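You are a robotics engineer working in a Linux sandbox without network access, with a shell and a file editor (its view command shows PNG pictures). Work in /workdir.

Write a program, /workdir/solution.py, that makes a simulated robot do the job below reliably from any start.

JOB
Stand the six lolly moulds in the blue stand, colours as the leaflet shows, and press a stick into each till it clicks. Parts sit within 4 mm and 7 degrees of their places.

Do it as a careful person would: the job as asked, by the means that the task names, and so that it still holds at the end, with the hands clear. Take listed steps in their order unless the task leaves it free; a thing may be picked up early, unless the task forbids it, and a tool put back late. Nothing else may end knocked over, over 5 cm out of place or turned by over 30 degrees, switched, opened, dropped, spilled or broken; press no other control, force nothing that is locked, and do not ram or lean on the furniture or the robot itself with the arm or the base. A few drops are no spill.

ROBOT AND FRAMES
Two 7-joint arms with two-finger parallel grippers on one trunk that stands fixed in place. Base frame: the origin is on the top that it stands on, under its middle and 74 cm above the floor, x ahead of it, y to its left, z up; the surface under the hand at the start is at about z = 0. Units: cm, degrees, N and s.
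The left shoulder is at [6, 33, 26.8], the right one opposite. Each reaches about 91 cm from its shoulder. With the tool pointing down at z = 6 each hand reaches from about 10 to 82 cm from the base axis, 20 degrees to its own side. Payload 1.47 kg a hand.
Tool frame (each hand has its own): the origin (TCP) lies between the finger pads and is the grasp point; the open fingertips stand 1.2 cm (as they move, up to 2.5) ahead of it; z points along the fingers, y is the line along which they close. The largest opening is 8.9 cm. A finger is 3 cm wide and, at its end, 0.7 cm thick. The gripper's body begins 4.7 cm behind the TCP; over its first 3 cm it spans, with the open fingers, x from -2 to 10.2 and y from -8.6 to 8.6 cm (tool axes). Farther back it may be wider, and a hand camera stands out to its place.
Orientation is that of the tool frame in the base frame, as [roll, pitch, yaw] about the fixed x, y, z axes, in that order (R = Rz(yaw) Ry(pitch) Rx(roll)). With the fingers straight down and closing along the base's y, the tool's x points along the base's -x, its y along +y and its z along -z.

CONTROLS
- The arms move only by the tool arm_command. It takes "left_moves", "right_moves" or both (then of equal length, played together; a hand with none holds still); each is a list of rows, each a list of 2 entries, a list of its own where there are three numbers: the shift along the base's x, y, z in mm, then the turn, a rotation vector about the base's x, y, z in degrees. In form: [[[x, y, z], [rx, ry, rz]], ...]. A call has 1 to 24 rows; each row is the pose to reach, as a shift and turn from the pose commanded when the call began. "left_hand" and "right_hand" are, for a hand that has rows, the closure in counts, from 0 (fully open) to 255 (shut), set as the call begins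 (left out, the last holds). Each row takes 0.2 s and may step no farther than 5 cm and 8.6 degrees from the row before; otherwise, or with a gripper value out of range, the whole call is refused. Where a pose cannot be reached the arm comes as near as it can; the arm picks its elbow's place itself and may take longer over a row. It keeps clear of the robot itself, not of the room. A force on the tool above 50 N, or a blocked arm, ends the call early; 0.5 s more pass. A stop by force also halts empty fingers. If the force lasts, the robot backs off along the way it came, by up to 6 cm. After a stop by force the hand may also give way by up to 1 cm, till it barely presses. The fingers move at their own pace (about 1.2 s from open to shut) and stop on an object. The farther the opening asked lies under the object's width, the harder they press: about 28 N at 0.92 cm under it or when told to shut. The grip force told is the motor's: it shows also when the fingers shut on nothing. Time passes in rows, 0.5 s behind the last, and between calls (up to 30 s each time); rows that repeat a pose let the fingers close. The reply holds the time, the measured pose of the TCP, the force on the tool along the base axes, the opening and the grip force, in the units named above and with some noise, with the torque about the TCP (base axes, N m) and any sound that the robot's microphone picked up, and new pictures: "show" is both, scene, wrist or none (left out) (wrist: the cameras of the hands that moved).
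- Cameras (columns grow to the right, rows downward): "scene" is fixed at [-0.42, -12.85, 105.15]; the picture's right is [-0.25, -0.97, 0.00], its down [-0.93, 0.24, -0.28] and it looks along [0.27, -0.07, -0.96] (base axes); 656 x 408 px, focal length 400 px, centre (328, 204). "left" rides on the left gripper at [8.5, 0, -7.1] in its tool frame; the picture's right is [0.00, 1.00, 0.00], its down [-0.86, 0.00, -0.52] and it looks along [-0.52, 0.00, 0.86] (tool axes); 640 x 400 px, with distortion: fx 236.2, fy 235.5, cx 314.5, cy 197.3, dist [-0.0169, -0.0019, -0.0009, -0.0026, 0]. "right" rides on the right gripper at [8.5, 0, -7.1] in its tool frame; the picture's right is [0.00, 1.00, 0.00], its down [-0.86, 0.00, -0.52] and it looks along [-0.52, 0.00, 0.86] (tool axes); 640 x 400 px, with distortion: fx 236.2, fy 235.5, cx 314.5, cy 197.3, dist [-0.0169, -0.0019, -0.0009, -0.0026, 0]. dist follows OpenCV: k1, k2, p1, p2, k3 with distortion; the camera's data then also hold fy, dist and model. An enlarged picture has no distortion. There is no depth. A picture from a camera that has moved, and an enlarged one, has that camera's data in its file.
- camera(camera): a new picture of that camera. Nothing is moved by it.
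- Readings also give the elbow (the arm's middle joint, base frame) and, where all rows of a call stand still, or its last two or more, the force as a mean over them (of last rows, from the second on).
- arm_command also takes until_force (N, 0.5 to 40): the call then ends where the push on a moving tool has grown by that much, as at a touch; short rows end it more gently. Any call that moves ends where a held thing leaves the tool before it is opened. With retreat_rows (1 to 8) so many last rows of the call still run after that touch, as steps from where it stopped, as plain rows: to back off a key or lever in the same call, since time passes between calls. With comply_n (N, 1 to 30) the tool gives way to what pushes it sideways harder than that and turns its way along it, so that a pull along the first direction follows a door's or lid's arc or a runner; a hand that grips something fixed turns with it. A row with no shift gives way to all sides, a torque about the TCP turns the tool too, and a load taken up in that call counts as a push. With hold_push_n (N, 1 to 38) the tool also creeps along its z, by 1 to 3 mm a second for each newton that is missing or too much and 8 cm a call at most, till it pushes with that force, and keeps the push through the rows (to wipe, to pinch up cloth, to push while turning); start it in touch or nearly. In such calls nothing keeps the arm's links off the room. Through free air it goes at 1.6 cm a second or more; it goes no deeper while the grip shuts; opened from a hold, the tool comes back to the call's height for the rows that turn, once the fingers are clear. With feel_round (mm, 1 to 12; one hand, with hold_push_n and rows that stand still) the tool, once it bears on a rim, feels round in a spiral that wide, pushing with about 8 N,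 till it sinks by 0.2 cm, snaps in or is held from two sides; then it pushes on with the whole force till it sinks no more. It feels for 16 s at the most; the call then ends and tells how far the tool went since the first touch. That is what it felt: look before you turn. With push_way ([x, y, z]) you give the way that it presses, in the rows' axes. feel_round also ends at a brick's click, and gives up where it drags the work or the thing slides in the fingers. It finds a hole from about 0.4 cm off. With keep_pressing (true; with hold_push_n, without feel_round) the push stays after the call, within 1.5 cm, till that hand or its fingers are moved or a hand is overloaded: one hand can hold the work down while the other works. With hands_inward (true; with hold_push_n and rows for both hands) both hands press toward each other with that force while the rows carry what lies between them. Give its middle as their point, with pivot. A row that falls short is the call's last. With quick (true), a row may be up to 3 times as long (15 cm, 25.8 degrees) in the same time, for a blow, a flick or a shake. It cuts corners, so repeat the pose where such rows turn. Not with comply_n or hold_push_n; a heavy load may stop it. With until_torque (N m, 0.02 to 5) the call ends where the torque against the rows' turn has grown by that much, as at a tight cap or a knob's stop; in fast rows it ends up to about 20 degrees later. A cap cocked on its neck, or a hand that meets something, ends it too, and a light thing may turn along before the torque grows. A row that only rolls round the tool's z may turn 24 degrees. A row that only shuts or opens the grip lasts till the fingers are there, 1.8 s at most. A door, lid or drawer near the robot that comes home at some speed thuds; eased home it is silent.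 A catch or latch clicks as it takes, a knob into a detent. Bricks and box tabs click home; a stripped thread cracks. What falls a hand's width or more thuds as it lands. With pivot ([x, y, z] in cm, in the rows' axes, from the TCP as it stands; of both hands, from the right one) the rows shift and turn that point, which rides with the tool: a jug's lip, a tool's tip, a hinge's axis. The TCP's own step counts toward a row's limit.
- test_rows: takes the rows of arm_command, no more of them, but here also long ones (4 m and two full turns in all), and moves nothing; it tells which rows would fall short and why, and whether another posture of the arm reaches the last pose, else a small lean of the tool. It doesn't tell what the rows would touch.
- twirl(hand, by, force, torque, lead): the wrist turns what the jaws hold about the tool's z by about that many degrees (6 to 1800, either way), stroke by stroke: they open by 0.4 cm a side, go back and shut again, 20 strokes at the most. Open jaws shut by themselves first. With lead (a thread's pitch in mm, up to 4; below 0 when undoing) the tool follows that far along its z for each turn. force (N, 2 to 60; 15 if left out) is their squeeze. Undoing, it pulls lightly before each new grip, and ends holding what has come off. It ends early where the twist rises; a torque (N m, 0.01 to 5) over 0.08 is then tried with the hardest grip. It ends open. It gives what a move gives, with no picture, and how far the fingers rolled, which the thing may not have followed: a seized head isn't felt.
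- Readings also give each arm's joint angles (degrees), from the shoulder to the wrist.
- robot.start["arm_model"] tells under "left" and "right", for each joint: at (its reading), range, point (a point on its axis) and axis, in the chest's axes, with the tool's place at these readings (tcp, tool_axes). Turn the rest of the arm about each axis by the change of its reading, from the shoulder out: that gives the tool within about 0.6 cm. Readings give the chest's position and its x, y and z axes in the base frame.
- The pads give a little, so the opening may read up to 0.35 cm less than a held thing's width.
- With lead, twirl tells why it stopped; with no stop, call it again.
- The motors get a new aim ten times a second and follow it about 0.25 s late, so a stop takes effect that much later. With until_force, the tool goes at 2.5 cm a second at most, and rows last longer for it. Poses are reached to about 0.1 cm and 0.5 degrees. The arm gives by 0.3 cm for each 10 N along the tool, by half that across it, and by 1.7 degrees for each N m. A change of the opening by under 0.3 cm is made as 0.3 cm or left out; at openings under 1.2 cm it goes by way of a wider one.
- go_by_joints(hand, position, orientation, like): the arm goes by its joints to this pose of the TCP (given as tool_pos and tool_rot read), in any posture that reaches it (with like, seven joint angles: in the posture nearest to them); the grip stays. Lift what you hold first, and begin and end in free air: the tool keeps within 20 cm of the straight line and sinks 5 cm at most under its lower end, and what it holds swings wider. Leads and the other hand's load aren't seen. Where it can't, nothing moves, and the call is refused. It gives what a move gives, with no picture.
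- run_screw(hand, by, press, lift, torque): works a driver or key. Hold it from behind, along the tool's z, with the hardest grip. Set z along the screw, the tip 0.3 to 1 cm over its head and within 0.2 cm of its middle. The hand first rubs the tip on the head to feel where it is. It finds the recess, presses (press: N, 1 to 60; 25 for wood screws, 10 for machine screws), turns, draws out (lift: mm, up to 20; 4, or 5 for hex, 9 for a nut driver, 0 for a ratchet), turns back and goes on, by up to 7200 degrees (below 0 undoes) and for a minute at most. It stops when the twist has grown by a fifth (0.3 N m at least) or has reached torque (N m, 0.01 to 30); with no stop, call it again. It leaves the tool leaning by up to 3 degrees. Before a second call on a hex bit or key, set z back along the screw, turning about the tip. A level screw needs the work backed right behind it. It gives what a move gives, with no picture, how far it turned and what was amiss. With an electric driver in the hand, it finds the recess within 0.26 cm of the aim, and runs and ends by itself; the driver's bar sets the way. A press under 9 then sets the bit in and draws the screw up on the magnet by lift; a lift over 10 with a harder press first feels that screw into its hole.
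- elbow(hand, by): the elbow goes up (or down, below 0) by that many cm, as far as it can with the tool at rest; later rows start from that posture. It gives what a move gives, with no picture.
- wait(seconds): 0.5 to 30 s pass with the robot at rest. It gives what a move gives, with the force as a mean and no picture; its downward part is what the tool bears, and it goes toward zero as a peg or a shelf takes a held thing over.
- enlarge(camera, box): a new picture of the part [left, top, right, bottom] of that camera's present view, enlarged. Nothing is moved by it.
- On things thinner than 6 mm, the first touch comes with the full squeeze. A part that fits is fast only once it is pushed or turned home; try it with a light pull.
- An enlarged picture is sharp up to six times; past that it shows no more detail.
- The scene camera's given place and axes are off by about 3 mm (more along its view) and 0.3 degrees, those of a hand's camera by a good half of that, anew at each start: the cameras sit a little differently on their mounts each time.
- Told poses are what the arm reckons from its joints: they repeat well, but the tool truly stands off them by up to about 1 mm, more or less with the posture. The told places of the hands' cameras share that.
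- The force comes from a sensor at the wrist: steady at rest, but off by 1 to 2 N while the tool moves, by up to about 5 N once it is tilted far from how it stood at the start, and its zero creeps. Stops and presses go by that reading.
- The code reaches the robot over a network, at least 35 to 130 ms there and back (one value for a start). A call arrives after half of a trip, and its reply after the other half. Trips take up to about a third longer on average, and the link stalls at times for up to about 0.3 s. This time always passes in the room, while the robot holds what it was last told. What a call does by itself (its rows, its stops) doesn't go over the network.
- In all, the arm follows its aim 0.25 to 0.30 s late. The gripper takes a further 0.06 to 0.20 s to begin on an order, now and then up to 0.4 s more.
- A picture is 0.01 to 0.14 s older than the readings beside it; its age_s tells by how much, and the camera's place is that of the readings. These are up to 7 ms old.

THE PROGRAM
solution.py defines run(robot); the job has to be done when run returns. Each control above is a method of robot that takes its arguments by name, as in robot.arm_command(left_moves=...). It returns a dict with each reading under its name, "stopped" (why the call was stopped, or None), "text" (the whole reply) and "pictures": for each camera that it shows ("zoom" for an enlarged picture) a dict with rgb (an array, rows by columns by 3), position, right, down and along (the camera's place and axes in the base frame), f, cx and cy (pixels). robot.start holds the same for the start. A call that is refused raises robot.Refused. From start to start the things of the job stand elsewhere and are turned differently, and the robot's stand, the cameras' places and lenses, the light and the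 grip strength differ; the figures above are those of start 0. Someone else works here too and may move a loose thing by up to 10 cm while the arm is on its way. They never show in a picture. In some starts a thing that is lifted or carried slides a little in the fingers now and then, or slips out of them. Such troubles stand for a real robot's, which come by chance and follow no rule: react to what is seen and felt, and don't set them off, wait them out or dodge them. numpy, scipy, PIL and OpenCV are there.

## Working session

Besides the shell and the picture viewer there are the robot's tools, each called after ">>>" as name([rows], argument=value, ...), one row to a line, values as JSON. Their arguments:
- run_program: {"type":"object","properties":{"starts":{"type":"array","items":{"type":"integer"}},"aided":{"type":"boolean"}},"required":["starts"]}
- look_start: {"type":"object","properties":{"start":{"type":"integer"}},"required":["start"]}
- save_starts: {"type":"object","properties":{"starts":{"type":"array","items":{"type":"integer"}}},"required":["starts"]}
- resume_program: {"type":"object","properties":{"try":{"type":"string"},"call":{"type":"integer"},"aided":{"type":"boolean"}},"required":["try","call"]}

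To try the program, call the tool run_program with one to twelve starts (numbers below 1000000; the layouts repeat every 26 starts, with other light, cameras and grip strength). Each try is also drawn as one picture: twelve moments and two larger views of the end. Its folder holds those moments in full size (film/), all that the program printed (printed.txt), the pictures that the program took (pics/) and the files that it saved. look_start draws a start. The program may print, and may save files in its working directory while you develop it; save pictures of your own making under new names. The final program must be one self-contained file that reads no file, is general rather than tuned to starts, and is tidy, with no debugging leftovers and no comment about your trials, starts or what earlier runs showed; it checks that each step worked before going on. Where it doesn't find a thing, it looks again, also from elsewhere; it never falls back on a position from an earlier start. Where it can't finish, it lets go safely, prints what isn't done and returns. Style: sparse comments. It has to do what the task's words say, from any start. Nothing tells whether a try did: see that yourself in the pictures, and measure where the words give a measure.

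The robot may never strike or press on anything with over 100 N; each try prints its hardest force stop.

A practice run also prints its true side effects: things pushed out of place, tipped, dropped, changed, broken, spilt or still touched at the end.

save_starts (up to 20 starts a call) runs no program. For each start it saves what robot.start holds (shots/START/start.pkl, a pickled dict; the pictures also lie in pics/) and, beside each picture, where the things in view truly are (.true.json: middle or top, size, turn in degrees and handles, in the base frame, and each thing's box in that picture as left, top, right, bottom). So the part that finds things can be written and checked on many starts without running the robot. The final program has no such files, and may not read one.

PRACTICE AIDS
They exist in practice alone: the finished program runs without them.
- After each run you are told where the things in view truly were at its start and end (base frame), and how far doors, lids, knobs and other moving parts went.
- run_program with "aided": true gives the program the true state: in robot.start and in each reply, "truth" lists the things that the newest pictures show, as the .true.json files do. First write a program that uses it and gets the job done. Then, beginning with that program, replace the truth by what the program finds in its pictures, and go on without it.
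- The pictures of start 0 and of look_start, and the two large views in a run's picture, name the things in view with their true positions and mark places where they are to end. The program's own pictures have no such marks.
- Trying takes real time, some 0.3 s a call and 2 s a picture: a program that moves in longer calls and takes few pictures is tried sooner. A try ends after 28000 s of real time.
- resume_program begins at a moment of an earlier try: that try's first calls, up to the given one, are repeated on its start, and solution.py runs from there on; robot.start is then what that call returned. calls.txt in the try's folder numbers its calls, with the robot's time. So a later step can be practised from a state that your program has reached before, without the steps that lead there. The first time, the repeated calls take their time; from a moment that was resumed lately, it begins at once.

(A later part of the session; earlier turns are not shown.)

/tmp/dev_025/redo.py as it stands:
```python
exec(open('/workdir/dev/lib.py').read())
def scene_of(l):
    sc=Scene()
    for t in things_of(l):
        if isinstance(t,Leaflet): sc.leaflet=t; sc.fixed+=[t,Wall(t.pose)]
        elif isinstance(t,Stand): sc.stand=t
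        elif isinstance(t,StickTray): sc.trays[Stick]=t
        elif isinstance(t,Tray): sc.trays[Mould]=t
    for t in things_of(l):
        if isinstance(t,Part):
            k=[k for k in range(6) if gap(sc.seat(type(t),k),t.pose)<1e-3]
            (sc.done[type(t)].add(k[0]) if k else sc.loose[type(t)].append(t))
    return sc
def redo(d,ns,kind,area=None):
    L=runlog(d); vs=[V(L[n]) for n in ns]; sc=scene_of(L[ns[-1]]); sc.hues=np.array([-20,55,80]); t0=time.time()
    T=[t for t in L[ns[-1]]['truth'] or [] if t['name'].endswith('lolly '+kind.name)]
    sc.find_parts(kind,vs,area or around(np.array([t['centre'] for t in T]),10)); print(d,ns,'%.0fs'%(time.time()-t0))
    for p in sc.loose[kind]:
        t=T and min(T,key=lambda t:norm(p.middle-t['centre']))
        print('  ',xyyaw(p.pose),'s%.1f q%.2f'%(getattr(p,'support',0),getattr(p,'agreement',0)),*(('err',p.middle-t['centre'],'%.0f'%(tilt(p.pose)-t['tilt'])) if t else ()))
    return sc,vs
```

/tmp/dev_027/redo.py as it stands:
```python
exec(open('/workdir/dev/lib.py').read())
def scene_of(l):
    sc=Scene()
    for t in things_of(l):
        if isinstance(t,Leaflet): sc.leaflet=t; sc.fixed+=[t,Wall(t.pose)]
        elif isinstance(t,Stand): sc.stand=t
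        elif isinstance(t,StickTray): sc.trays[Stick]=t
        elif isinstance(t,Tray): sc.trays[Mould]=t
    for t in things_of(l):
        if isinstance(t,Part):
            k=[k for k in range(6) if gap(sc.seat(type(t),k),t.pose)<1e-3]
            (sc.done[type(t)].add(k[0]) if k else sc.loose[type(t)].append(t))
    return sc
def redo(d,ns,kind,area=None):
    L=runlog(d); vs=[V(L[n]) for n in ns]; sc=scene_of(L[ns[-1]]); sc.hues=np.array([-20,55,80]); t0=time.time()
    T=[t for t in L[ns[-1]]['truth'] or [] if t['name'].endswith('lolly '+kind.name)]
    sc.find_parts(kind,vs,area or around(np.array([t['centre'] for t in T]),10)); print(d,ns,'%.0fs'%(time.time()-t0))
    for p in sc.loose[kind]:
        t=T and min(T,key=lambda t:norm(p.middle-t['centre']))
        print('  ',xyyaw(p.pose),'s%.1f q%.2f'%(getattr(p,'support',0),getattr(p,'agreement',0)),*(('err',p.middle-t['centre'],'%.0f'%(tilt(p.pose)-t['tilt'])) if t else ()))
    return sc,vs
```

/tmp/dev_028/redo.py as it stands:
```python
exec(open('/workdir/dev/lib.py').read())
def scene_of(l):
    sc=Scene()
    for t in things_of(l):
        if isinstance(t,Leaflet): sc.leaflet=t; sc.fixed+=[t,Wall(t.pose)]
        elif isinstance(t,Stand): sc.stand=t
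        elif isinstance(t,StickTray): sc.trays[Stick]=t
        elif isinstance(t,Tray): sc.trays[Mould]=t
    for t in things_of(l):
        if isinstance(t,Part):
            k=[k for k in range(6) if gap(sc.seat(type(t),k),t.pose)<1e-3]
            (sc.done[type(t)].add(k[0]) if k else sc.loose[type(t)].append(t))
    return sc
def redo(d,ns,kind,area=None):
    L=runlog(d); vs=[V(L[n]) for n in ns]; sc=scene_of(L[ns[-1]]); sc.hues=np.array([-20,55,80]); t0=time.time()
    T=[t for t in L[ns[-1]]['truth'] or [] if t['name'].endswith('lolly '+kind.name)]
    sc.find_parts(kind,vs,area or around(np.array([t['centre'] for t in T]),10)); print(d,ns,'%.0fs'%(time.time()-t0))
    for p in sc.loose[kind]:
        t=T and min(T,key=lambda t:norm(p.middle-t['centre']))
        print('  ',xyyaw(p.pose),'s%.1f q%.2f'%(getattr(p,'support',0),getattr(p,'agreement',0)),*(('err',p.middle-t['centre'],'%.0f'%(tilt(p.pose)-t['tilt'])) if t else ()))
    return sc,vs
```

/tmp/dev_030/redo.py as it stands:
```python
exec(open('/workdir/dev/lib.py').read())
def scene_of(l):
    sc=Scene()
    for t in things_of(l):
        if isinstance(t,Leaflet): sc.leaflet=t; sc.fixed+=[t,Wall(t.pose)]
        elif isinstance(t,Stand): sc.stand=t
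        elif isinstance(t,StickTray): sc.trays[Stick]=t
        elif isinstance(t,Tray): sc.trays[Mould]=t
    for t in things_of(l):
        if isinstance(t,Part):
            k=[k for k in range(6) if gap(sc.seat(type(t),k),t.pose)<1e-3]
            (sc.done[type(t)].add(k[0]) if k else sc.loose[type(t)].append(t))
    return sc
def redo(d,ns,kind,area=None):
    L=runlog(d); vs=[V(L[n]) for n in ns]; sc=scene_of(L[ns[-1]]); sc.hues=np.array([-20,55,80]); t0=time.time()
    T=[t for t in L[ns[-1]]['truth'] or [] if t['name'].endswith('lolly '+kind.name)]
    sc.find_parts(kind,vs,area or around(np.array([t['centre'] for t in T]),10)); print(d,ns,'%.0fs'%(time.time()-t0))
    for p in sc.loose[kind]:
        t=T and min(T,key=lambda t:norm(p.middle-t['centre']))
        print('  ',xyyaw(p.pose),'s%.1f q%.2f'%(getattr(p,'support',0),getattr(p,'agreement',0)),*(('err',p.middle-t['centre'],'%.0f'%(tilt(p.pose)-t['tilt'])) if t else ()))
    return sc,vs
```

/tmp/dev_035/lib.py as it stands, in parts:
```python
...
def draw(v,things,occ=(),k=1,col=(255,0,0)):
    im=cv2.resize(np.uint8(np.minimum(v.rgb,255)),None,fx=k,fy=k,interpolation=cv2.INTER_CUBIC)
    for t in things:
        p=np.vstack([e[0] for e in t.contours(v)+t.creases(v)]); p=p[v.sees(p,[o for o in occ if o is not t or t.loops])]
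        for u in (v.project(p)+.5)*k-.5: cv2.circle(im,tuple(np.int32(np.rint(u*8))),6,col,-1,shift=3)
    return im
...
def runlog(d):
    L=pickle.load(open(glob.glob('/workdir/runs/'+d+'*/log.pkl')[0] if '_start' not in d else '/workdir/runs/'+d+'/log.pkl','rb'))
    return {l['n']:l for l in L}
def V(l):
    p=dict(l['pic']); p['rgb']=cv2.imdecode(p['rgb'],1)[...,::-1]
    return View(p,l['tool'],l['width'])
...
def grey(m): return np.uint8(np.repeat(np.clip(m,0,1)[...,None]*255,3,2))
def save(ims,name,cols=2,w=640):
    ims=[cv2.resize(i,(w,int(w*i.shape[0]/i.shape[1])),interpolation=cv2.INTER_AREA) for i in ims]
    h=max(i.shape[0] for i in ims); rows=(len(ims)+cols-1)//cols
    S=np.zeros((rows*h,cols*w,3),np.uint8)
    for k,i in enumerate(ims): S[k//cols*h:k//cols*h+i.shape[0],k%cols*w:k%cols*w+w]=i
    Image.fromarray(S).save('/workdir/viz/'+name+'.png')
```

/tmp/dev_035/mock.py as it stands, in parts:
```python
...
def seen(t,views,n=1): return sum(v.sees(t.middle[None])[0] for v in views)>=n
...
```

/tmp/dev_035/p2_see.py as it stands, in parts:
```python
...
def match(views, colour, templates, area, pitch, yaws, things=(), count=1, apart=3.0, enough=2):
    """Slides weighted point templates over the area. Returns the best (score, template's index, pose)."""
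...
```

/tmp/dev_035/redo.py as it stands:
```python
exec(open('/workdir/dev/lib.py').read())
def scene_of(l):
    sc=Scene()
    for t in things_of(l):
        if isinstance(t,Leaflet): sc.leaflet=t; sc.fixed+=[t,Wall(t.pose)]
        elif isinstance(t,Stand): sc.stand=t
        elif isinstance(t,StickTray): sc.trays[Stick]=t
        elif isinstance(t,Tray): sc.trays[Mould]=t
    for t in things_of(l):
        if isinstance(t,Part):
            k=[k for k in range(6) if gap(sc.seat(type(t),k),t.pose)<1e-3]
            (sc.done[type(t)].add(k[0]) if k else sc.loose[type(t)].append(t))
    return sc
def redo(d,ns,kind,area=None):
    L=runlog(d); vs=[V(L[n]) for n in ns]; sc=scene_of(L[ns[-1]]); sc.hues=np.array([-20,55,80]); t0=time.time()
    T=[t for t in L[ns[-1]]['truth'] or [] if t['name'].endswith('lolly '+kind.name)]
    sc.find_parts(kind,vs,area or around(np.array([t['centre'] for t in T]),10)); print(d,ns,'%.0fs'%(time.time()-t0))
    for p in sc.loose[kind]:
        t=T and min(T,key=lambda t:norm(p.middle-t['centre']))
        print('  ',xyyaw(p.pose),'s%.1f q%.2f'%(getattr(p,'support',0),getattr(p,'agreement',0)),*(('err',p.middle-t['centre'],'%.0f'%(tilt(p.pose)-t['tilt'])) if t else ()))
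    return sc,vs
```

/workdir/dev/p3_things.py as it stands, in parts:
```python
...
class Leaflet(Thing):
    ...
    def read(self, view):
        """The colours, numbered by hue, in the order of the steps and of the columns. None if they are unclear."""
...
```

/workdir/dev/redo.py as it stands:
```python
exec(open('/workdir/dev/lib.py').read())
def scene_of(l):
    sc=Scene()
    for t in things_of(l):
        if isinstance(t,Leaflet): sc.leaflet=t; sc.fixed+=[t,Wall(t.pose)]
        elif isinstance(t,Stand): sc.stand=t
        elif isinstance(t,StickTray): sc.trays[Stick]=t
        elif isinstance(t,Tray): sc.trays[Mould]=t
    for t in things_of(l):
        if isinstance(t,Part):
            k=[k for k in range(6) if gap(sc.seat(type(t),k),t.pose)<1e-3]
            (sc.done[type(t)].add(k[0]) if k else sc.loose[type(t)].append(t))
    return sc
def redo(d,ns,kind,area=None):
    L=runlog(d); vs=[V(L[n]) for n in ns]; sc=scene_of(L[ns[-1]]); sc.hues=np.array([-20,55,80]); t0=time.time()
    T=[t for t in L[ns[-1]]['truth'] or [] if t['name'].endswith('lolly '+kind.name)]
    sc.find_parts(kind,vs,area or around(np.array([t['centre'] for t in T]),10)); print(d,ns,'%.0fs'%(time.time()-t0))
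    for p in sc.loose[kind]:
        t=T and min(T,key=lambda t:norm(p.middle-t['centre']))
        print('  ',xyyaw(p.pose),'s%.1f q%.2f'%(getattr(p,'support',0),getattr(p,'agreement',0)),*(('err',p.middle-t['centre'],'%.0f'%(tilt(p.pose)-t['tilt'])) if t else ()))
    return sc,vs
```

```bash
cd /workdir && for d in runs/039_start*; do echo == $d; awk '/done mould 5 True/{c++} c>=1' $d/log.txt | grep -E "MISAIM|aim | uf |Setback|done stick|follow stick.*t[0-9]\.|PUT|DROP" | cut -c1-140 | awk 'NR<70'; done | head -230
```

```text
== runs/039_start250
#169 follow stick True (28.82 -63.56 6.75 y85 t1.0) err [ 0.01  0.03 -0.1 ] t1.0 sup 19.6 left 0.0 St0.62 St0.69 St0.59 St0.72
#173 MISAIM 0 (0.3, 0.9)
#176 aim 0 (29.14 -21.24 11.89 y-26 t179.6) 
   #179 right uf 4 row 6 :  [] [29.51, -21.4, 12.52] [0.0, 0.4, 0.2] w 1.2
   #180 right uf 13 row 8 :  [] [29.55, -21.4, 12.49] [0.3, 0.4, 1.0] w 1.2
   #184 right uf 24 row 17 :  ['heard: snap'] [29.55, -21.33, 11.92] [0.3, 0.0, 0.4] w 1.2
#187 ======== done stick 0 True clock 353.2
#190 follow stick True (39.42 -56.85 6.70 y85 t1.2) err [ 0.01  0.13 -0.15] t1.2 sup 19.6 left 0.0 St0.74 St0.75 St0.78 St0.67 St0.63
#194 MISAIM 1 (0.3, 0.35)
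#197 aim 1 (35.37 -24.27 11.84 y-26 t178.8) 
   #200 right uf 4 row 6 :  [] [35.74, -24.39, 12.49] [-0.1, 0.4, 0.5] w 1.2
#205 aim 1 (35.40 -24.25 11.87 y-27 t179.4) 
   #208 right uf 4 row 13 :  [] [35.23, -24.12, 11.91] [0.6, 0.1, 0.9] w 1.2
   #209 right uf 13 row 8 :  ['heard: snap'] [35.32, -24.16, 11.79] [1.8, -0.4, -0.9] w 1.2
#212 ======== done stick 1 True clock 394.6
#215 follow stick True (40.01 -49.41 6.69 y85 t1.0) err [ 0.02  0.08 -0.16] t1.0 sup 19.5 left 0.0 St0.73 St0.70 St0.58
#219 MISAIM 2 (-0.1, 0.35)
#222 aim 2 (41.94 -27.50 11.75 y-26 t179.3) 
   #225 right uf 4 row 12 :  [] [41.95, -27.42, 11.88] [0.3, 0.3, 0.9] w 1.2
   #226 right uf 13 row 9 :  ['heard: snap'] [41.91, -27.44, 11.78] [0.0, 0.6, 0.6] w 1.2
#229 ======== done stick 2 True clock 424.4
#232 follow stick True (34.87 -67.04 2.31 y1 t102.8) err [ 0.05  0.09 -0.1 ] t0.8 sup 20.6 left 0.0 St0.59 St0.61
#264 MISAIM 3 (-0.5, 0.9)
#268 aim 3 (26.25 -27.88 12.42 y-27 t161.7) 
   #271 right uf 4 row 7 :  [] [25.86, -27.68, 13.07] [-0.3, -0.1, 0.2] w 1.2
   #272 right uf 13 row 11 :  [] [26.03, -27.67, 12.75] [1.0, -0.2, -0.1] w 1.2
   #276 right uf 24 row 15 :  [] [26.04, -27.63, 12.34] [-0.2, 0.3, 1.1] w 1.2
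   #280 right uf 32 row 15 :  ['heard: snap'] [25.99, -27.73, 12.07] [-0.2, 0.5, 1.3] w 1.2
#283 ======== done stick 3 True clock 528.0
#286 follow stick True (32.88 -45.79 2.74 y83 t113.2) err [-0.    0.01 -0.02] t0.2 sup 19.3 left 0.0 St0.71 St0.57 St0.67
#304 MISAIM 4 (-0.5, 0.35)
#307 aim 4 (31.99 -30.71 12.25 y-26 t166.9) 
   #310 left uf 4 row 7 :  [] [31.58, -30.47, 12.75] [0.1, -0.1, 0.5] w 1.2
#315 aim 4 (31.98 -30.74 12.18 y-27 t166.7) 
   #318 left uf 4 row 14 :  [] [31.84, -30.69, 12.2] [0.4, 0.3, 1.1] w 1.2
   #319 left uf 13 row 15 :  ['heard: snap'] [31.85, -30.69, 12.08] [1.0, -1.1, 0.8] w 1.2
#322 ======== done stick 4 True clock 597.5
#328 follow stick True (26.74 -50.36 2.37 y63 t109.3) err [ 0.03 -0.01  0.05] t0.3 sup 20.6 left 0.0 St0.57
#346 MISAIM 5 (0.4, 0.9)
#349 aim 5 (38.46 -33.93 13.24 y-27 t158.3) 
   #352 left uf 4 row 11 :  [] [38.85, -34.13, 13.7] [0.0, 0.3, 0.8] w 1.2
   #353 left uf 13 row 16 :  [] [38.99, -34.28, 13.55] [-0.2, 0.2, 0.4] w 1.2
   #357 left uf 24 None ['heard: snap'] [38.96, -34.31, 13.41] [-2.2, 4.5, 18.6] w 1.2
#360 ======== done stick 5 True clock 672.4
== runs/039_start306
#231 follow stick True (30.87 -63.92 6.75 y90 t1.0) err [ 0.06  0.07 -0.1 ] t1.0 sup 19.1 left 0.0 St0.63 St0.53 St0.65 St0.65 St0.61
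#235 MISAIM 0 (0.3, 0.9)
#238 aim 0 (43.16 -21.11 12.02 y-91 t179.5) 
   #241 right uf 4 row 7 :  [] [43.22, -21.45, 12.53] [0.4, 0.1, 1.2] w 1.2
   #242 right uf 13 row 9 :  [] [43.22, -21.45, 12.49] [0.5, 0.0, 1.1] w 1.2
   #246 right uf 24 row 14 :  ['heard: snap'] [43.23, -21.43, 12.38] [-0.3, -0.2, 2.0] w 1.2
#249 ======== done stick 0 True clock 470.4
#252 follow stick True (40.86 -63.86 6.62 y90 t0.9) err [ 0.05  0.13 -0.23] t0.9 sup 19.4 left 0.0 St0.66 St0.66 St0.71 St0.65
#256 MISAIM 1 (0.3, 0.35)
#259 aim 1 (42.89 -28.37 11.92 y-90 t179.4) 
   #262 right uf 4 row 8 :  [] [42.88, -28.65, 12.4] [0.4, 0.1, 1.2] w 1.2
#267 aim 1 (42.90 -28.35 11.88 y-90 t179.7) 
   #270 right uf 4 row 16 :  ['heard: snap'] [42.9, -28.21, 11.76] [0.2, -1.2, -0.4] w 1.2
#273 ======== done stick 1 True clock 513.4
#276 follow stick True (40.84 -56.36 6.63 y90 t1.1) err [ 0.03  0.12 -0.22] t1.1 sup 19.6 left 0.0 St0.71 St0.70 St0.68 St0.51
#280 MISAIM 2 (-0.1, 0.35)
#283 aim 2 (42.75 -35.41 11.89 y-91 t179.1) 
   #286 right uf 4 row 14 :  [] [42.83, -35.31, 11.9] [-0.2, 0.4, 1.5] w 1.2
   #287 right uf 13 row 9 :  ['heard: snap'] [42.87, -35.33, 11.79] [-0.3, 0.6, 1.5] w 1.2
#290 ======== done stick 2 True clock 542.7
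#293 follow stick True (30.84 -56.37 6.63 y90 t1.0) err [ 0.03  0.12 -0.22] t1.0 sup 19.6 left 0.0 St0.67 St0.70 St0.59
#297 MISAIM 3 (-0.5, 0.9)
#300 aim 3 (35.92 -20.99 12.00 y-91 t179.7) 
   #303 right uf 4 row 7 :  [] [35.97, -20.45, 12.4] [0.3, 0.5, 1.2] w 1.2
   #304 right uf 13 row 9 :  [] [36.05, -20.35, 12.37] [0.7, 0.5, 1.6] w 1.2
   #308 right uf 24 row 12 :  [] [35.98, -20.57, 12.44] [0.0, 0.3, 2.1] w 1.2
   #312 right uf 32 None ['heard: snap'] [36.12, -20.37, 11.67] [-8.2, -1.6, 30.2] w 1.2
#315 ======== done stick 3 True clock 586.1
#319 follow stick True (32.34 -44.58 2.29 y-174 t116.5) err [ 0.02  0.06 -0.03] t0.5 sup 18.1 left 0.0 St0.50 St0.53
#337 MISAIM 4 (-0.5, 0.35)
#341 aim 4 (35.79 -27.94 12.29 y-91 t167.0) 
   #344 left uf 4 row 7 :  [] [35.83, -27.48, 12.84] [-0.2, -0.1, 1.4] w 1.2
#350 aim 4 (35.73 -27.94 12.34 y-92 t166.8) 
   #353 left uf 4 row 16 :  [] [35.71, -27.7, 12.33] [-0.2, -0.4, 1.7] w 1.2
   #354 left uf 13 row 14 :  ['heard: snap'] [35.77, -27.78, 12.16] [-0.1, -1.2, 1.6] w 1.2
#357 ======== done stick 4 True clock 664.9
#363 follow stick True (41.47 -45.87 2.25 y-144 t98.2) err [-0.04  0.15 -0.12] t-0.8 sup 17.9 left 0.0 St0.66 St0.54
#380 MISAIM 5 (0.4, 0.9)
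#384 aim 5 (35.50 -35.00 13.03 y-92 t157.1) 
   #387 left uf 4 row 11 :  [] [35.49, -35.36, 13.66] [0.1, -0.1, 2.2] w 1.2
   #388 left uf 13 row 18 :  [] [35.52, -35.7, 13.55] [-0.3, 0.2, 2.1] w 1.2
   #392 left uf 24 None ['heard: snap'] [35.65, -35.63, 13.4] [-2.9, 5.3, 20.6] w 1.2
#395 ======== done stick 5 True clock 744.5
== runs/039_start315
#196 follow stick True (28.99 -57.40 6.67 y94 t1.3) err [-0.01 -0.02 -0.18] t1.3 sup 19.5 left 0.0 St0.39 St0.62 St0.44 St0.55 St0.47 St0.47
#200 MISAIM 0 (0.3, 0.9)
#203 aim 0 (30.72 -23.12 12.02 y-8 t179.4) 
   #206 right uf 4 row 8 :  [] [31.12, -23.19, 12.52] [-0.8, -0.3, 0.7] w 1.19
   #207 right uf 13 row 9 :  [] [31.17, -23.12, 12.48] [-0.6, -0.7, 1.7] w 1.19
   #211 right uf 24 row 13 :  [] [31.12, -23.15, 12.48] [-0.6, -0.2, 1.5] w 1.19
   #215 right uf 32 row 16 :  [] [31.05, -23.21, 12.44] [-0.4, -0.4, 1.8] w 1.19
   #219 right uf 39 None ['heard: snap'] [31.33, -23.09, 11.79] [-8.0, -3.1, 31.0] w 1.19
#222 ======== done stick 0 True clock 429.0
#225 follow stick True (28.42 -49.89 6.61 y94 t1.5) err [ 0.03 -0.01 -0.24] t1.5 sup 18.3 left 0.0 St0.63 St0.50 St0.49 St0.69 St0.44
#229 MISAIM 1 (0.3, 0.35)
#232 aim 1 (37.98 -23.95 12.15 y-8 t179.6) 
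   #235 right uf 4 row 10 :  [] [38.34, -23.98, 12.51] [-0.7, -0.3, 0.9] w 1.19
#240 aim 1 (37.89 -23.91 11.99 y-8 t179.3) 
   #243 right uf 4 row 15 :  [] [37.73, -23.86, 11.92] [-0.6, -0.6, 1.2] w 1.19
   #244 right uf 13 row 9 :  ['heard: snap'] [37.75, -23.9, 11.8] [-0.4, -0.7, 1.1] w 1.19
#247 ======== done stick 1 True clock 473.3
#250 follow stick True (34.22 -47.62 2.16 y-83 t108.7) err [ 0.02 -0.12 -0.17] t-0.3 sup 21.2 left 0.0 St0.69 St0.54 St0.49
#268 MISAIM 2 (-0.1, 0.35)
#272 aim 2 (44.47 -24.75 12.57 y-7 t157.2) 
   #275 left uf 4 row 15 :  [] [44.4, -24.82, 12.6] [0.4, 0.0, 1.7] w 1.19
   #276 left uf 13 row 14 :  ['heard: snap'] [44.39, -24.78, 12.48] [0.8, 0.1, 1.7] w 1.19
#279 ======== done stick 2 True clock 537.2
#285 follow stick True (35.31 -64.05 4.20 y96 t51.7) err [-0.05 -0.13 -0.13] t0.7 sup 18.9 left 0.0 St0.61 St0.37 St0.47
#319 MISAIM 3 (-0.5, 0.9)
#323 aim 3 (30.21 -30.32 12.22 y-8 t169.0) 
   #326 right uf 4 row 9 :  [] [29.76, -30.28, 12.69] [-0.7, -0.5, 0.6] w 1.19
   #327 right uf 13 row 7 :  [] [29.81, -30.24, 12.68] [-0.6, -0.5, 1.0] w 1.19
   #330 right uf 24 row 12 :  ['heard: snap'] [29.83, -30.25, 12.52] [-1.3, -0.3, 1.2] w 1.19
#333 ======== done stick 3 True clock 644.3
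#336 follow stick True (35.11 -59.68 2.29 y9 t109.3) err [-0.01 -0.09 -0.03] t0.3 sup 21.7 left 0.0 St0.62 St0.47
#354 MISAIM 4 (-0.5, 0.35)
#359 aim 4 (37.00 -30.49 12.43 y-97 t156.4) 
   #362 left uf 4 row 7 :  [] [37.09, -30.1, 12.95] [0.5, 0.3, 1.0] w 2.12
#367 aim 4 (36.98 -30.69 12.34 y-97 t160.2) 
   #370 left uf 4 row 15 :  [] [36.99, -30.54, 12.33] [0.5, -0.1, 1.5] w 2.12
   #371 left uf 13 row 15 :  ['heard: snap'] [37.01, -30.61, 12.22] [0.7, -1.1, 1.2] w 2.12
#374 ======== done stick 4 True clock 726.3
#380 follow stick True (19.14 -54.00 1.74 y-41 t109.1) err [ 0.07  0.   -0.08] t0.1 sup 22.8 left 0.0 St0.41 St0.57
#411 MISAIM 5 (0.4, 0.9)
#415 aim 5 (44.26 -32.04 11.99 y-8 t179.2) 
   #418 right uf 4 row 9 :  [] [44.77, -32.06, 12.5] [-0.6, -0.1, 1.0] w 1.19
   #419 right uf 13 row 11 :  [] [45.05, -32.11, 12.46] [-0.6, -0.2, 1.5] w 1.19
   #423 right uf 24 row 14 :  [] [44.92, -32.06, 12.47] [-0.3, 0.2, 1.8] w 1.19
   #427 right uf 32 row 20 :  [] [45.19, -32.07, 12.42] [-2.0, 0.0, 3.1] w 1.19
Setback: the stick did not click.
#451 follow stick True (44.81 -32.05 9.27 y-7 t5.4) err [ 0.09 -0.06 -0.07] t1.4 sup 19.7 left 0.0 St0.63
#455 MISAIM 5 (-0.1, 0.35)
#458 aim 5 (44.14 -32.06 11.91 y-7 t179.3) 
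   #461 right uf 4 row 14 :  [] [44.09, -32.05, 11.97] [-0.7, -0.2, 1.5] w 1.19
   #462 right uf 13 row 10 :  ['heard: snap'] [44.09, -32.05, 11.85] [-0.6, 0.1, 1.7] w 1.19
#465 ======== done stick 5 True clock 907.7
== runs/039_start46
```

```bash
cd /workdir && awk '/left the hand/{c++} c>=1' runs/039_start46/log.txt | cut -c1-200 | head -90; cat dev/lib.py | cut -c1-220
```

```text
Setback: the mould has left the hand.
#140 found mould [ 7.58 53.99 -7.23 17.98] 
     (38.99 5.82 2.64 y-139 t91.0) s21.6 q0.38 -15.723266 
     (19.65 6.01 0.17 y28 t0.3) s19.1 q0.38 -16.977943
#143 follow mould False (19.59 6.09 0.15 y28 t0.3) err [0.08 0.   0.15] t0.3 sup 16.2 left 5.7 Mo0.38
Setback: the mould no longer lies as it did.
#152 found mould [ 7.58 47.32 -5.9  19.42] 
     (39.03 5.80 2.92 y169 t98.7) s21.8 q0.35 -15.566887 
     (19.68 6.01 0.17 y28 t0.9) s17.2 q0.34 -16.73344
#155 follow mould False (19.57 6.07 0.17 y28 t0.9) err [ 0.01 -0.02  0.17] t0.9 sup 15.6 left 5.2 Mo0.42
Setback: the mould no longer lies as it did.
#164 found mould [ 7.51 47.41 -5.92 19.38] 
     (38.90 5.79 2.15 y113 t91.3) s21.8 q0.39 -15.530196 
     (19.60 6.00 0.24 y28 t0.1) s17.0 q0.33 -16.884117
#168 follow mould True (19.54 6.11 0.18 y28 t0.1) err [0.04 0.02 0.18] t0.1 sup 17.3 left 0.8 Mo0.38
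#171 closed right top 4.4 open 5.4 cost 0.85 room 1.00 w 4.32 (19.59 6.11 7.43 y118 t180.0) j [56, 4, 14, 139, -2, 35, -45]
#176 held right top d [-0.07  0.01  0.  ] [0.1 0.1 0. ] err [-0.09  0.07 -0.1 ] t0.3 1 Mo0.45
#176 stand True (39.24 -28.57 -0.00 y-93 t0.2) St0.58
#176 aim 2 (42.61 -35.93 7.98 y-2 t179.8) 
   #179 right uf 4 row 15 :  [] [42.66, -35.93, 7.84] [0.6, -0.2, -0.6] w 4.32
#182 stand True (39.23 -28.57 -0.05 y-93 t0.1) St0.57
#182 seat mould 2 [-0.01  0.05  0.  ] err [-0.01 -0.02 -0.07] t0.4 Mo0.46
#182 ======== done mould 2 True clock 335.8
#185 follow mould False (38.75 5.94 2.26 y37 t88.9) err [-0.03  0.01 -0.17] t0.9 sup 23.7 left 5.0 Mo0.39
Setback: the mould no longer lies as it did.
#194 found mould [23.07 47.07 -4.49 19.51] 
     (38.90 5.89 2.45 y-47 t88.6) s21.9 q0.38 -15.956622
#197 follow mould False (38.96 5.88 2.33 y9 t89.2) err [ 0.18 -0.05 -0.11] t1.2 sup 18.8 left 3.4 Mo0.35
Setback: the mould no longer lies as it did.
#206 found mould [23.28 47.28 -4.55 19.45] 
     (38.81 5.89 2.08 y-31 t86.6) s21.9 q0.38 -15.796435
#209 follow mould False (38.72 5.99 2.08 y-19 t86.8) err [-0.05  0.06 -0.2 ] t-1.2 sup 23.6 left 4.2 Mo0.45
Setback: the mould no longer lies as it did.
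#218 found mould [23.05 47.05 -4.44 19.56] 
     (38.78 5.87 1.98 y-36 t85.5) s21.7 q0.38 -15.896135
#221 follow mould False (39.07 5.89 2.19 y-21 t88.3) err [ 0.28 -0.07 -0.19] t0.3 sup 18.1 left 2.5 Mo0.46
Setback: the mould no longer lies as it did.
#230 found mould [23.38 47.38 -4.57 19.43] 
     (38.87 5.87 2.40 y-34 t88.0) s21.9 q0.38 -15.733466
#233 follow mould False (38.81 5.92 2.37 y-14 t87.7) err [ 0.04 -0.01  0.04] t-0.3 sup 22.5 left 4.2 Mo0.37
Setback: the mould no longer lies as it did.
#242 found mould [23.14 47.14 -4.51 19.49] 
     (38.87 5.87 2.39 y-43 t88.0) s21.8 q0.37 -15.605467
#245 follow mould False (38.95 5.90 2.25 y-5 t89.2) err [ 0.17 -0.03 -0.2 ] t1.2 sup 23.5 left 3.5 Mo0.61
Setback: the mould no longer lies as it did.
#254 found mould [23.27 47.27 -4.53 19.47] 
     (38.90 5.88 2.37 y-40 t87.7) s21.8 q0.37 -15.824225
#257 follow mould False (38.81 5.92 2.41 y-44 t88.7) err [ 0.04 -0.    0.  ] t0.7 sup 23.6 left 4.6 Mo0.41
Setback: the mould no longer lies as it did.
#266 found mould [23.14 47.14 -4.5  19.5 ] 
     (38.80 5.89 2.10 y-35 t86.5) s21.8 q0.39 -15.757973
#269 follow mould False (38.96 5.88 2.15 y-7 t87.1) err [ 0.18 -0.06 -0.15] t-0.9 sup 19.2 left 3.2 Mo0.34
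Setback: the mould no longer lies as it did.
#278 found mould [23.28 47.28 -4.56 19.44] 
     (38.90 5.88 2.46 y-10 t88.1) s21.9 q0.40 -15.74907
#281 follow mould False (38.80 5.95 2.43 y-1 t88.1) err [0.02 0.01 0.06] t0.1 sup 22.5 left 4.3 Mo0.36
Setback: the mould no longer lies as it did.
#290 found mould [23.12 47.12 -4.49 19.51] 
     (38.93 5.89 2.43 y-8 t89.1) s21.9 q0.40 -15.788121
#293 follow mould False (39.21 5.83 2.24 y-72 t89.3) err [ 0.42 -0.13 -0.21] t1.3 sup 18.0 left 2.7 Mo0.45
Setback: the mould no longer lies as it did.
#302 found mould [23.52 47.52 -4.63 19.37] 
     (38.80 5.90 2.10 y-31 t86.5) s21.9 q0.38 -15.777514
#306 follow stick True (30.80 -56.49 6.79 y90 t0.9) err [ 0.   -0.01 -0.06] t0.9 sup 18.8 left 0.0 St0.67 St0.64 St0.55 St0.68 St0.50 St0.65
#309 closed right top 1.2 open 2.8 cost 0.00 room 1.00 w 1.2 (30.76 -56.47 9.97 y-91 t179.2) j [-2, -16, -42, 153, -18, 39, 60]
#310 MISAIM 0 (0.3, 0.9)
#314 held right top d [ 0.01 -0.03 -0.06] [-0.1 -0.8 -0.4] err [ 0.03  0.07 -0.01] t0.0 1 St0.58
#314 stand True (39.30 -28.45 0.04 y-92 t0.2) St0.49
#314 seat mould 0 [ 0.1   0.02 -0.01] err [0.03 0.06 0.03] t0.4 Mo0.46
#314 aim 0 (43.21 -21.59 11.92 y-93 t179.6) 
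   #317 right uf 4 row 6 :  [] [43.2, -21.93, 12.58] [0.8, -0.4, -0.3] w 1.2
   #318 right uf 13 row 8 :  [] [43.22, -21.91, 12.56] [0.8, -0.6, -0.6] w 1.2
   #321 right uf 24 row 13 :  ['heard: snap'] [43.27, -21.91, 12.43] [0.1, -0.2, 0.0] w 1.2
#324 stand True (39.33 -28.45 0.06 y-93 t0.2) St0.56
#324 seat stick 0 [ 0.04 -0.05 -0.01] err [0.1  0.03 0.06] t0.3 St0.44
#324 ======== done stick 0 True clock 529.9
#328 follow stick True (40.80 -56.44 6.70 y90 t0.8) err [-0.    0.05 -0.15] t0.8 sup 19.2 left 0.0 St0.66 St0.66 St0.68 St0.70 St0.47
#331 closed right top 1.2 open 2.8 cost 0.00 room 1.00 w 1.2 (40.77 -56.40 9.93 y-90 t179.2) j [-6, 2, -27, 138, 0, 39, 55]
#332 MISAIM 1 (0.3, 0.35)
#335 held right top d [ 0.05 -0.04 -0.05] [-0.2 -0.4 -0.1] err [ 0.08  0.03 -0.08] t0.1 1 St0.53
#335 stand True (39.34 -28.49 0.09 y-92 t0.2) St0.48
#335 seat mould 1 [ 0.08 -0.   -0.01] err [ 0.04 -0.06  0.07] t0.4 Mo0.46
#335 aim 1 (42.91 -28.75 11.97 y-92 t179.8) 
   #338 right uf 4 row 7 :  [] [43.0, -29.04, 12.56] [0.5, -0.1, -0.9] w 1.2
#339 held right top d [ 0.03 -0.01 -0.06] [-0.2 -0.3 -0. ] err [ 0.01  0.06 -0.03] t-0.5 1 St0.52
#343 held right top d [ 0.09 -0.05 -0.08] [-0.2 -0.5 -0. ] err [ 0.06  0.03 -0.05] t0.5 1 St0.56
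#343 stand True (39.34 -28.48 0.10 y-92 t0.2) St0.49
#343 seat mould 1 [ 0.08  0.01 -0.01] err [ 0.05 -0.04  0.08] t0.4 Mo0.43
#343 aim 1 (42.90 -28.71 11.95 y-92 t179.7) 
   #346 right uf 4 row 14 :  [] [42.91, -28.47, 11.96] [0.2, -0.2, -0.4] w 1.2
import glob,sys,os
sys.path.insert(0,'/workdir/dev')
for _f in sorted(glob.glob('/workdir/dev/p[0-9]*.py')):
    exec(compile(open(_f).read(),_f,'exec'))
from data import *
from sheet import sheet
from PIL import Image
import time
def views(d,*tags):
    if 'mount' not in d:
        raw={h:[View(l['pic'],l['tool'],l['width']) for l in d['log'] if l['tag']=='far' and l['hand']==h] for h in ('left','right')}
        d['mount']={h:(colour_cast([View(l['pic'],l['tool'],l['width']) for l in d['log'] if l['tag']=='fingers' and l['hand']==h]),mount_error(v)) for h,v in raw.items()}
    return [View(l['pic'],l['tool'],l['width'],*d['mount'][l['hand']]) for l in d['log'] if l['tag'] in tags]
def draw(v,things,occ=(),k=1,col=(255,0,0)):
    im=cv2.resize(np.uint8(np.minimum(v.rgb,255)),None,fx=k,fy=k,interpolation=cv2.INTER_CUBIC)
    for t in things:
        p=np.vstack([e[0] for e in t.contours(v)+t.creases(v)]); p=p[v.sees(p,[o for o in occ if o is not t or t.loops])]
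        for u in (v.project(p)+.5)*k-.5: cv2.circle(im,tuple(np.int32(np.rint(u*8))),6,col,-1,shift=3)
    return im
def crop(v,im,pt,r,k=1):
    u=(v.project(np.array(pt))+.5)*k; r=r*v.scale(np.array(pt))*k
    return cv2.getRectSubPix(im,(int(3.2*r),int(2*r)),tuple(map(float,u)))
def xyyaw(m): return np.round([*m[:3,3],heading(m[:3,0]),tilt(m)],2)
np.set_printoptions(precision=2,suppress=True,linewidth=160)
import pickle
def runlog(d):
    L=pickle.load(open(glob.glob('/workdir/runs/'+d+'*/log.pkl')[0] if '_start' not in d else '/workdir/runs/'+d+'/log.pkl','rb'))
    return {l['n']:l for l in L}
def V(l):
    p=dict(l['pic']); p['rgb']=cv2.imdecode(p['rgb'],1)[...,::-1]
    return View(p,l['tool'],l['width'])
def things_of(l): return [globals()[n](m) for n,m in l['things']]
def held_of(l): return [globals()[p](t@ih) for t,w,p,ih in l['arms'] if p]
def grey(m): return np.uint8(np.repeat(np.clip(m,0,1)[...,None]*255,3,2))
def save(ims,name,cols=2,w=640):
    ims=[cv2.resize(i,(w,int(w*i.shape[0]/i.shape[1])),interpolation=cv2.INTER_AREA) for i in ims]
    h=max(i.shape[0] for i in ims); rows=(len(ims)+cols-1)//cols
    S=np.zeros((rows*h,cols*w,3),np.uint8)
    for k,i in enumerate(ims): S[k//cols*h:k//cols*h+i.shape[0],k%cols*w:k%cols*w+w]=i
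    Image.fromarray(S).save('/workdir/viz/'+name+'.png')
```

```bash
cd /workdir && grep calibration runs/039_start46/log.txt; cat > /tmp/v46.py <<'EOF'
exec(open('/workdir/dev/redo.py').read())
L=runlog('039_start46'); ims=[]
for n in (143,185,209):
    l=L[n]; v=V(l); sc=scene_of(l); print(n,l['hand'])
    ims+= [draw(v,sc.loose[Mould]), grey(v.maps['fruit'])]
save(ims,'t46',2,600)
EOF
python /tmp/v46.py
```

```text
calibration left [0.95 1.   0.99] [-0.25  0.07  0.17]
calibration right [0.95 1.   1.  ] [0.01 0.08 0.44]
143 right
185 right
209 right
```

View /workdir/viz/t46.png

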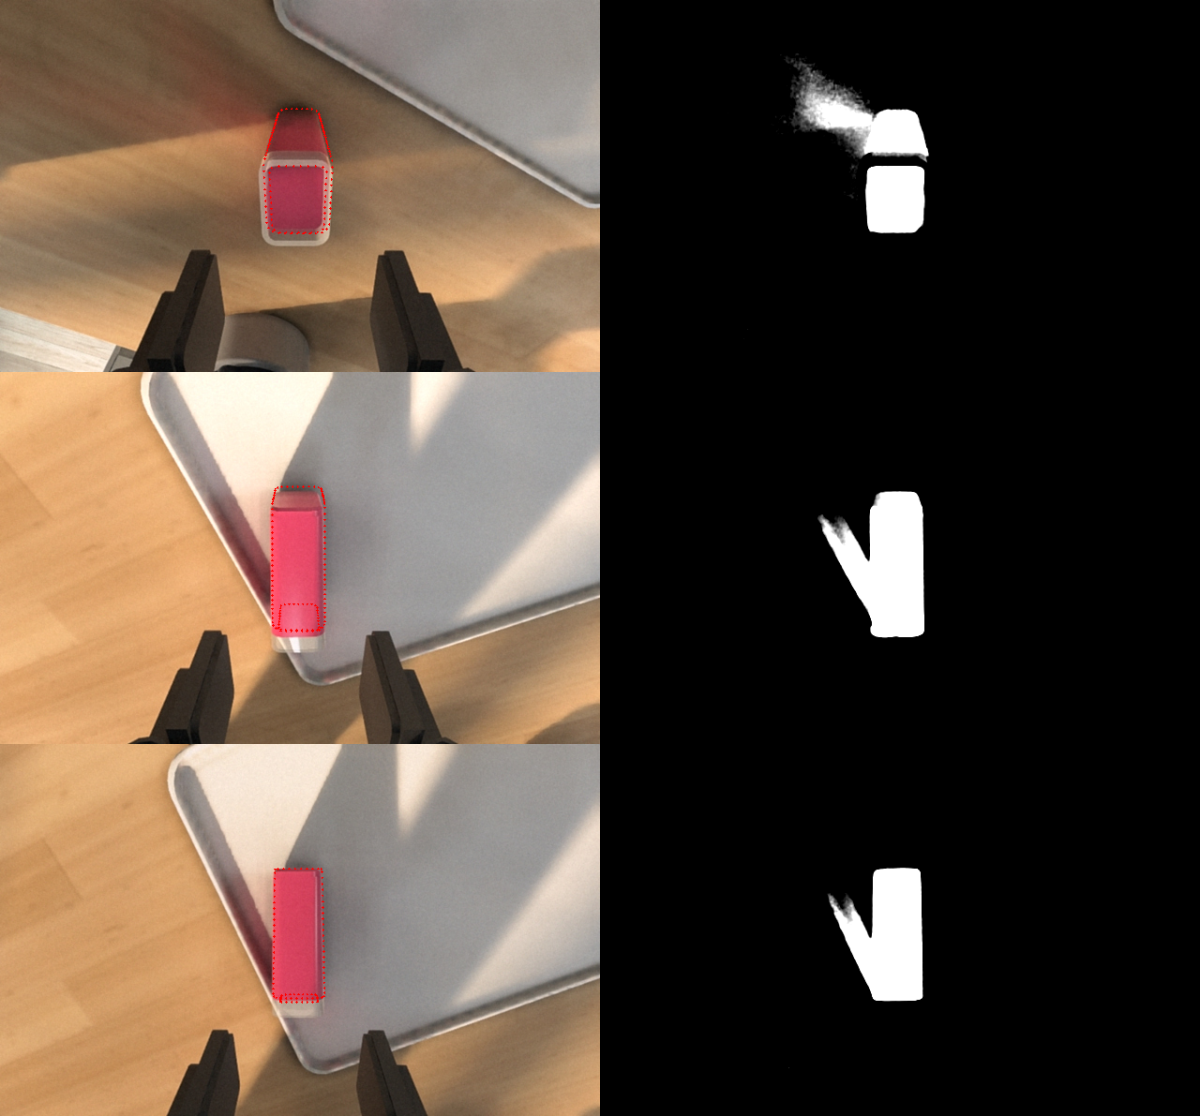

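```bash
cd /workdir && cat > dev/weak.py <<'EOF'
import glob,re,numpy as np
S={'mould':[],'stick':[]}; F={'mould':[],'stick':[]}
for f in sorted(glob.glob('runs/0*/log.txt')):
    if int(f.split('/')[1][:3])<21: continue
    kind=None; seen=set()
    for l in open(f):
        if m:=re.match(r'#(\d+) found (\w+)',l): kind,n=m[2],m[1]
        elif m:=re.match(r'\s+\((.*?)\) s(\S+) q(\S+)',l):
            if m[1] in seen: continue
            seen.add(m[1]); S[kind].append((float(m[2]),float(m[3]),f.split('/')[1],n,m[1]))
        elif m:=re.match(r'#(\d+) follow (\w+) (\w+) .* sup (\S+) left (\S+) (.*)',l):
            F[m[2]].append((m[3]=='True',float(m[4]),float(m[5]),f.split('/')[1],m[1],m[6]))
for k in S:
    s=np.array([x[0] for x in S[k]]); print(k,len(s),np.percentile(s,[0,1,2,5,25,50,100]).round(1))
    for x in sorted(S[k])[:14]: print('   ',x)
    ok=np.array([x[2] for x in F[k] if x[0]]); print(' follow ok',len(ok),'left pct',np.percentile(ok,[50,90,99,100]))
    for x in F[k]:
        if not x[0] and '039_start46' not in x[3]: print('    ',x)
EOF
python dev/weak.py | cut -c1-170
```

```text
mould 725 [ 4.6  6.2  7.7  8.6 11.9 14.8 34. ]
    (4.6, 0.17, '029_start116', '234', '44.73 -10.56 -0.01 y46 t0.1')
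    (5.5, 0.33, '025_start43', '40', '30.15 -2.77 0.35 y111 t0.3')
    (5.5, 0.34, '026_start57', '164', '28.67 2.08 0.46 y2 t0.2')
    (5.9, 0.32, '027_start83', '39', '28.73 2.01 0.58 y-177 t0.1')
    (5.9, 0.32, '035_start274', '40', '24.53 4.92 0.77 y-41 t0.1')
    (6.1, 0.35, '021_start5', '39', '28.73 2.08 0.55 y-179 t0.0')
    (6.1, 0.36, '026_start57', '38', '28.70 2.08 0.43 y3 t0.2')
    (6.2, 0.37, '024_start14', '40', '24.36 4.98 0.56 y138 t0.0')
    (6.4, 0.36, '026_start69', '85', '32.56 -23.33 11.07 y-20 t132.1')
    (6.6, 0.39, '035_start222', '40', '24.38 5.02 0.32 y137 t0.1')
    (6.7, 0.36, '025_start43', '137', '31.54 -4.57 0.28 y-75 t0.1')
    (7.0, 0.33, '029_start116', '163', '43.80 -10.44 0.34 y134 t0.1')
    (7.2, 0.37, '027_start58', '38', '32.67 -1.02 0.49 y41 t0.0')
    (7.7, 0.21, '024_start8', '260', '31.06 -26.57 6.11 y4 t42.9')
 follow ok 442 left pct [0.  0.  0.  1.6]
     (False, 6.2, 0.0, '024_start8', '210', 'Mo0.00 Mo0.16')
     (False, 2.9, 0.6, '024_start8', '222', 'Mo0.75 Mo0.15')
     (False, 1.8, 1.5, '024_start8', '237', 'Mo0.54 Mo0.06')
     (False, 7.0, 5.3, '024_start8', '250', 'Mo0.69 Mo0.12')
     (False, 8.9, 0.0, '024_start8', '264', 'Mo0.28 Mo0.08')
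     (False, 0.4, 0.0, '024_start8', '378', 'Mo0.06')
     (False, 0.5, 0.0, '025_start35', '91', 'Mo0.45 Mo0.00 Mo0.29')
     (False, 12.9, 1.7, '025_start36', '57', 'Mo0.53 Mo0.13')
     (False, 15.7, 2.7, '025_start46', '141', 'Mo0.39')
     (False, 0.9, 0.0, '035_start116', '197', 'Mo0.52 Mo0.23')
stick 1163 [ 5.4  9.8 12.6 13.6 18.1 19.1 22.3]
    (5.4, 0.11, '026_start69', '409', '39.63 -17.98 3.07 y55 t134.7')
    (5.9, 0.13, '026_start55', '677', '41.98 -35.38 12.50 y-3 t34.2')
    (6.9, 0.5, '021_start7', '54', '14.20 -54.64 2.27 y-2 t112.7')
    (7.0, 0.42, '026_start53', '575', '36.68 -18.71 2.18 y12 t106.9')
    (7.7, 0.29, '021_start9', '261', '39.06 -34.05 3.57 y3 t50.8')
    (7.7, 0.54, '021_start11', '395', '20.55 -6.61 2.15 y-62 t70.2')
    (8.0, 0.21, '021_start9', '354', '39.76 -33.58 4.01 y93 t57.3')
    (8.4, 0.2, '021_start9', '207', '40.01 -33.46 3.60 y137 t55.2')
    (8.5, 0.12, '021_start7', '367', '39.02 9.40 3.55 y38 t128.5')
    (8.7, 0.23, '021_start9', '314', '40.01 -33.38 3.58 y129 t48.0')
    (9.5, 0.51, '026_start56', '457', '44.29 -4.51 2.10 y-52 t92.5')
    (9.8, 0.46, '027_start51', '229', '33.23 -15.20 2.52 y-19 t102.3')
    (9.8, 0.47, '027_start59', '54', '14.24 -54.56 2.41 y-4 t112.1')
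    (10.1, 0.56, '021_start7', '210', '14.24 -54.64 2.26 y-2 t112.5')
 follow ok 464 left pct [0.  0.  0.  0.5]
     (False, 5.4, 5.1, '021_start7', '370', 'St0.08')
     (False, 3.5, 2.0, '024_start25', '737', 'St0.17')
```

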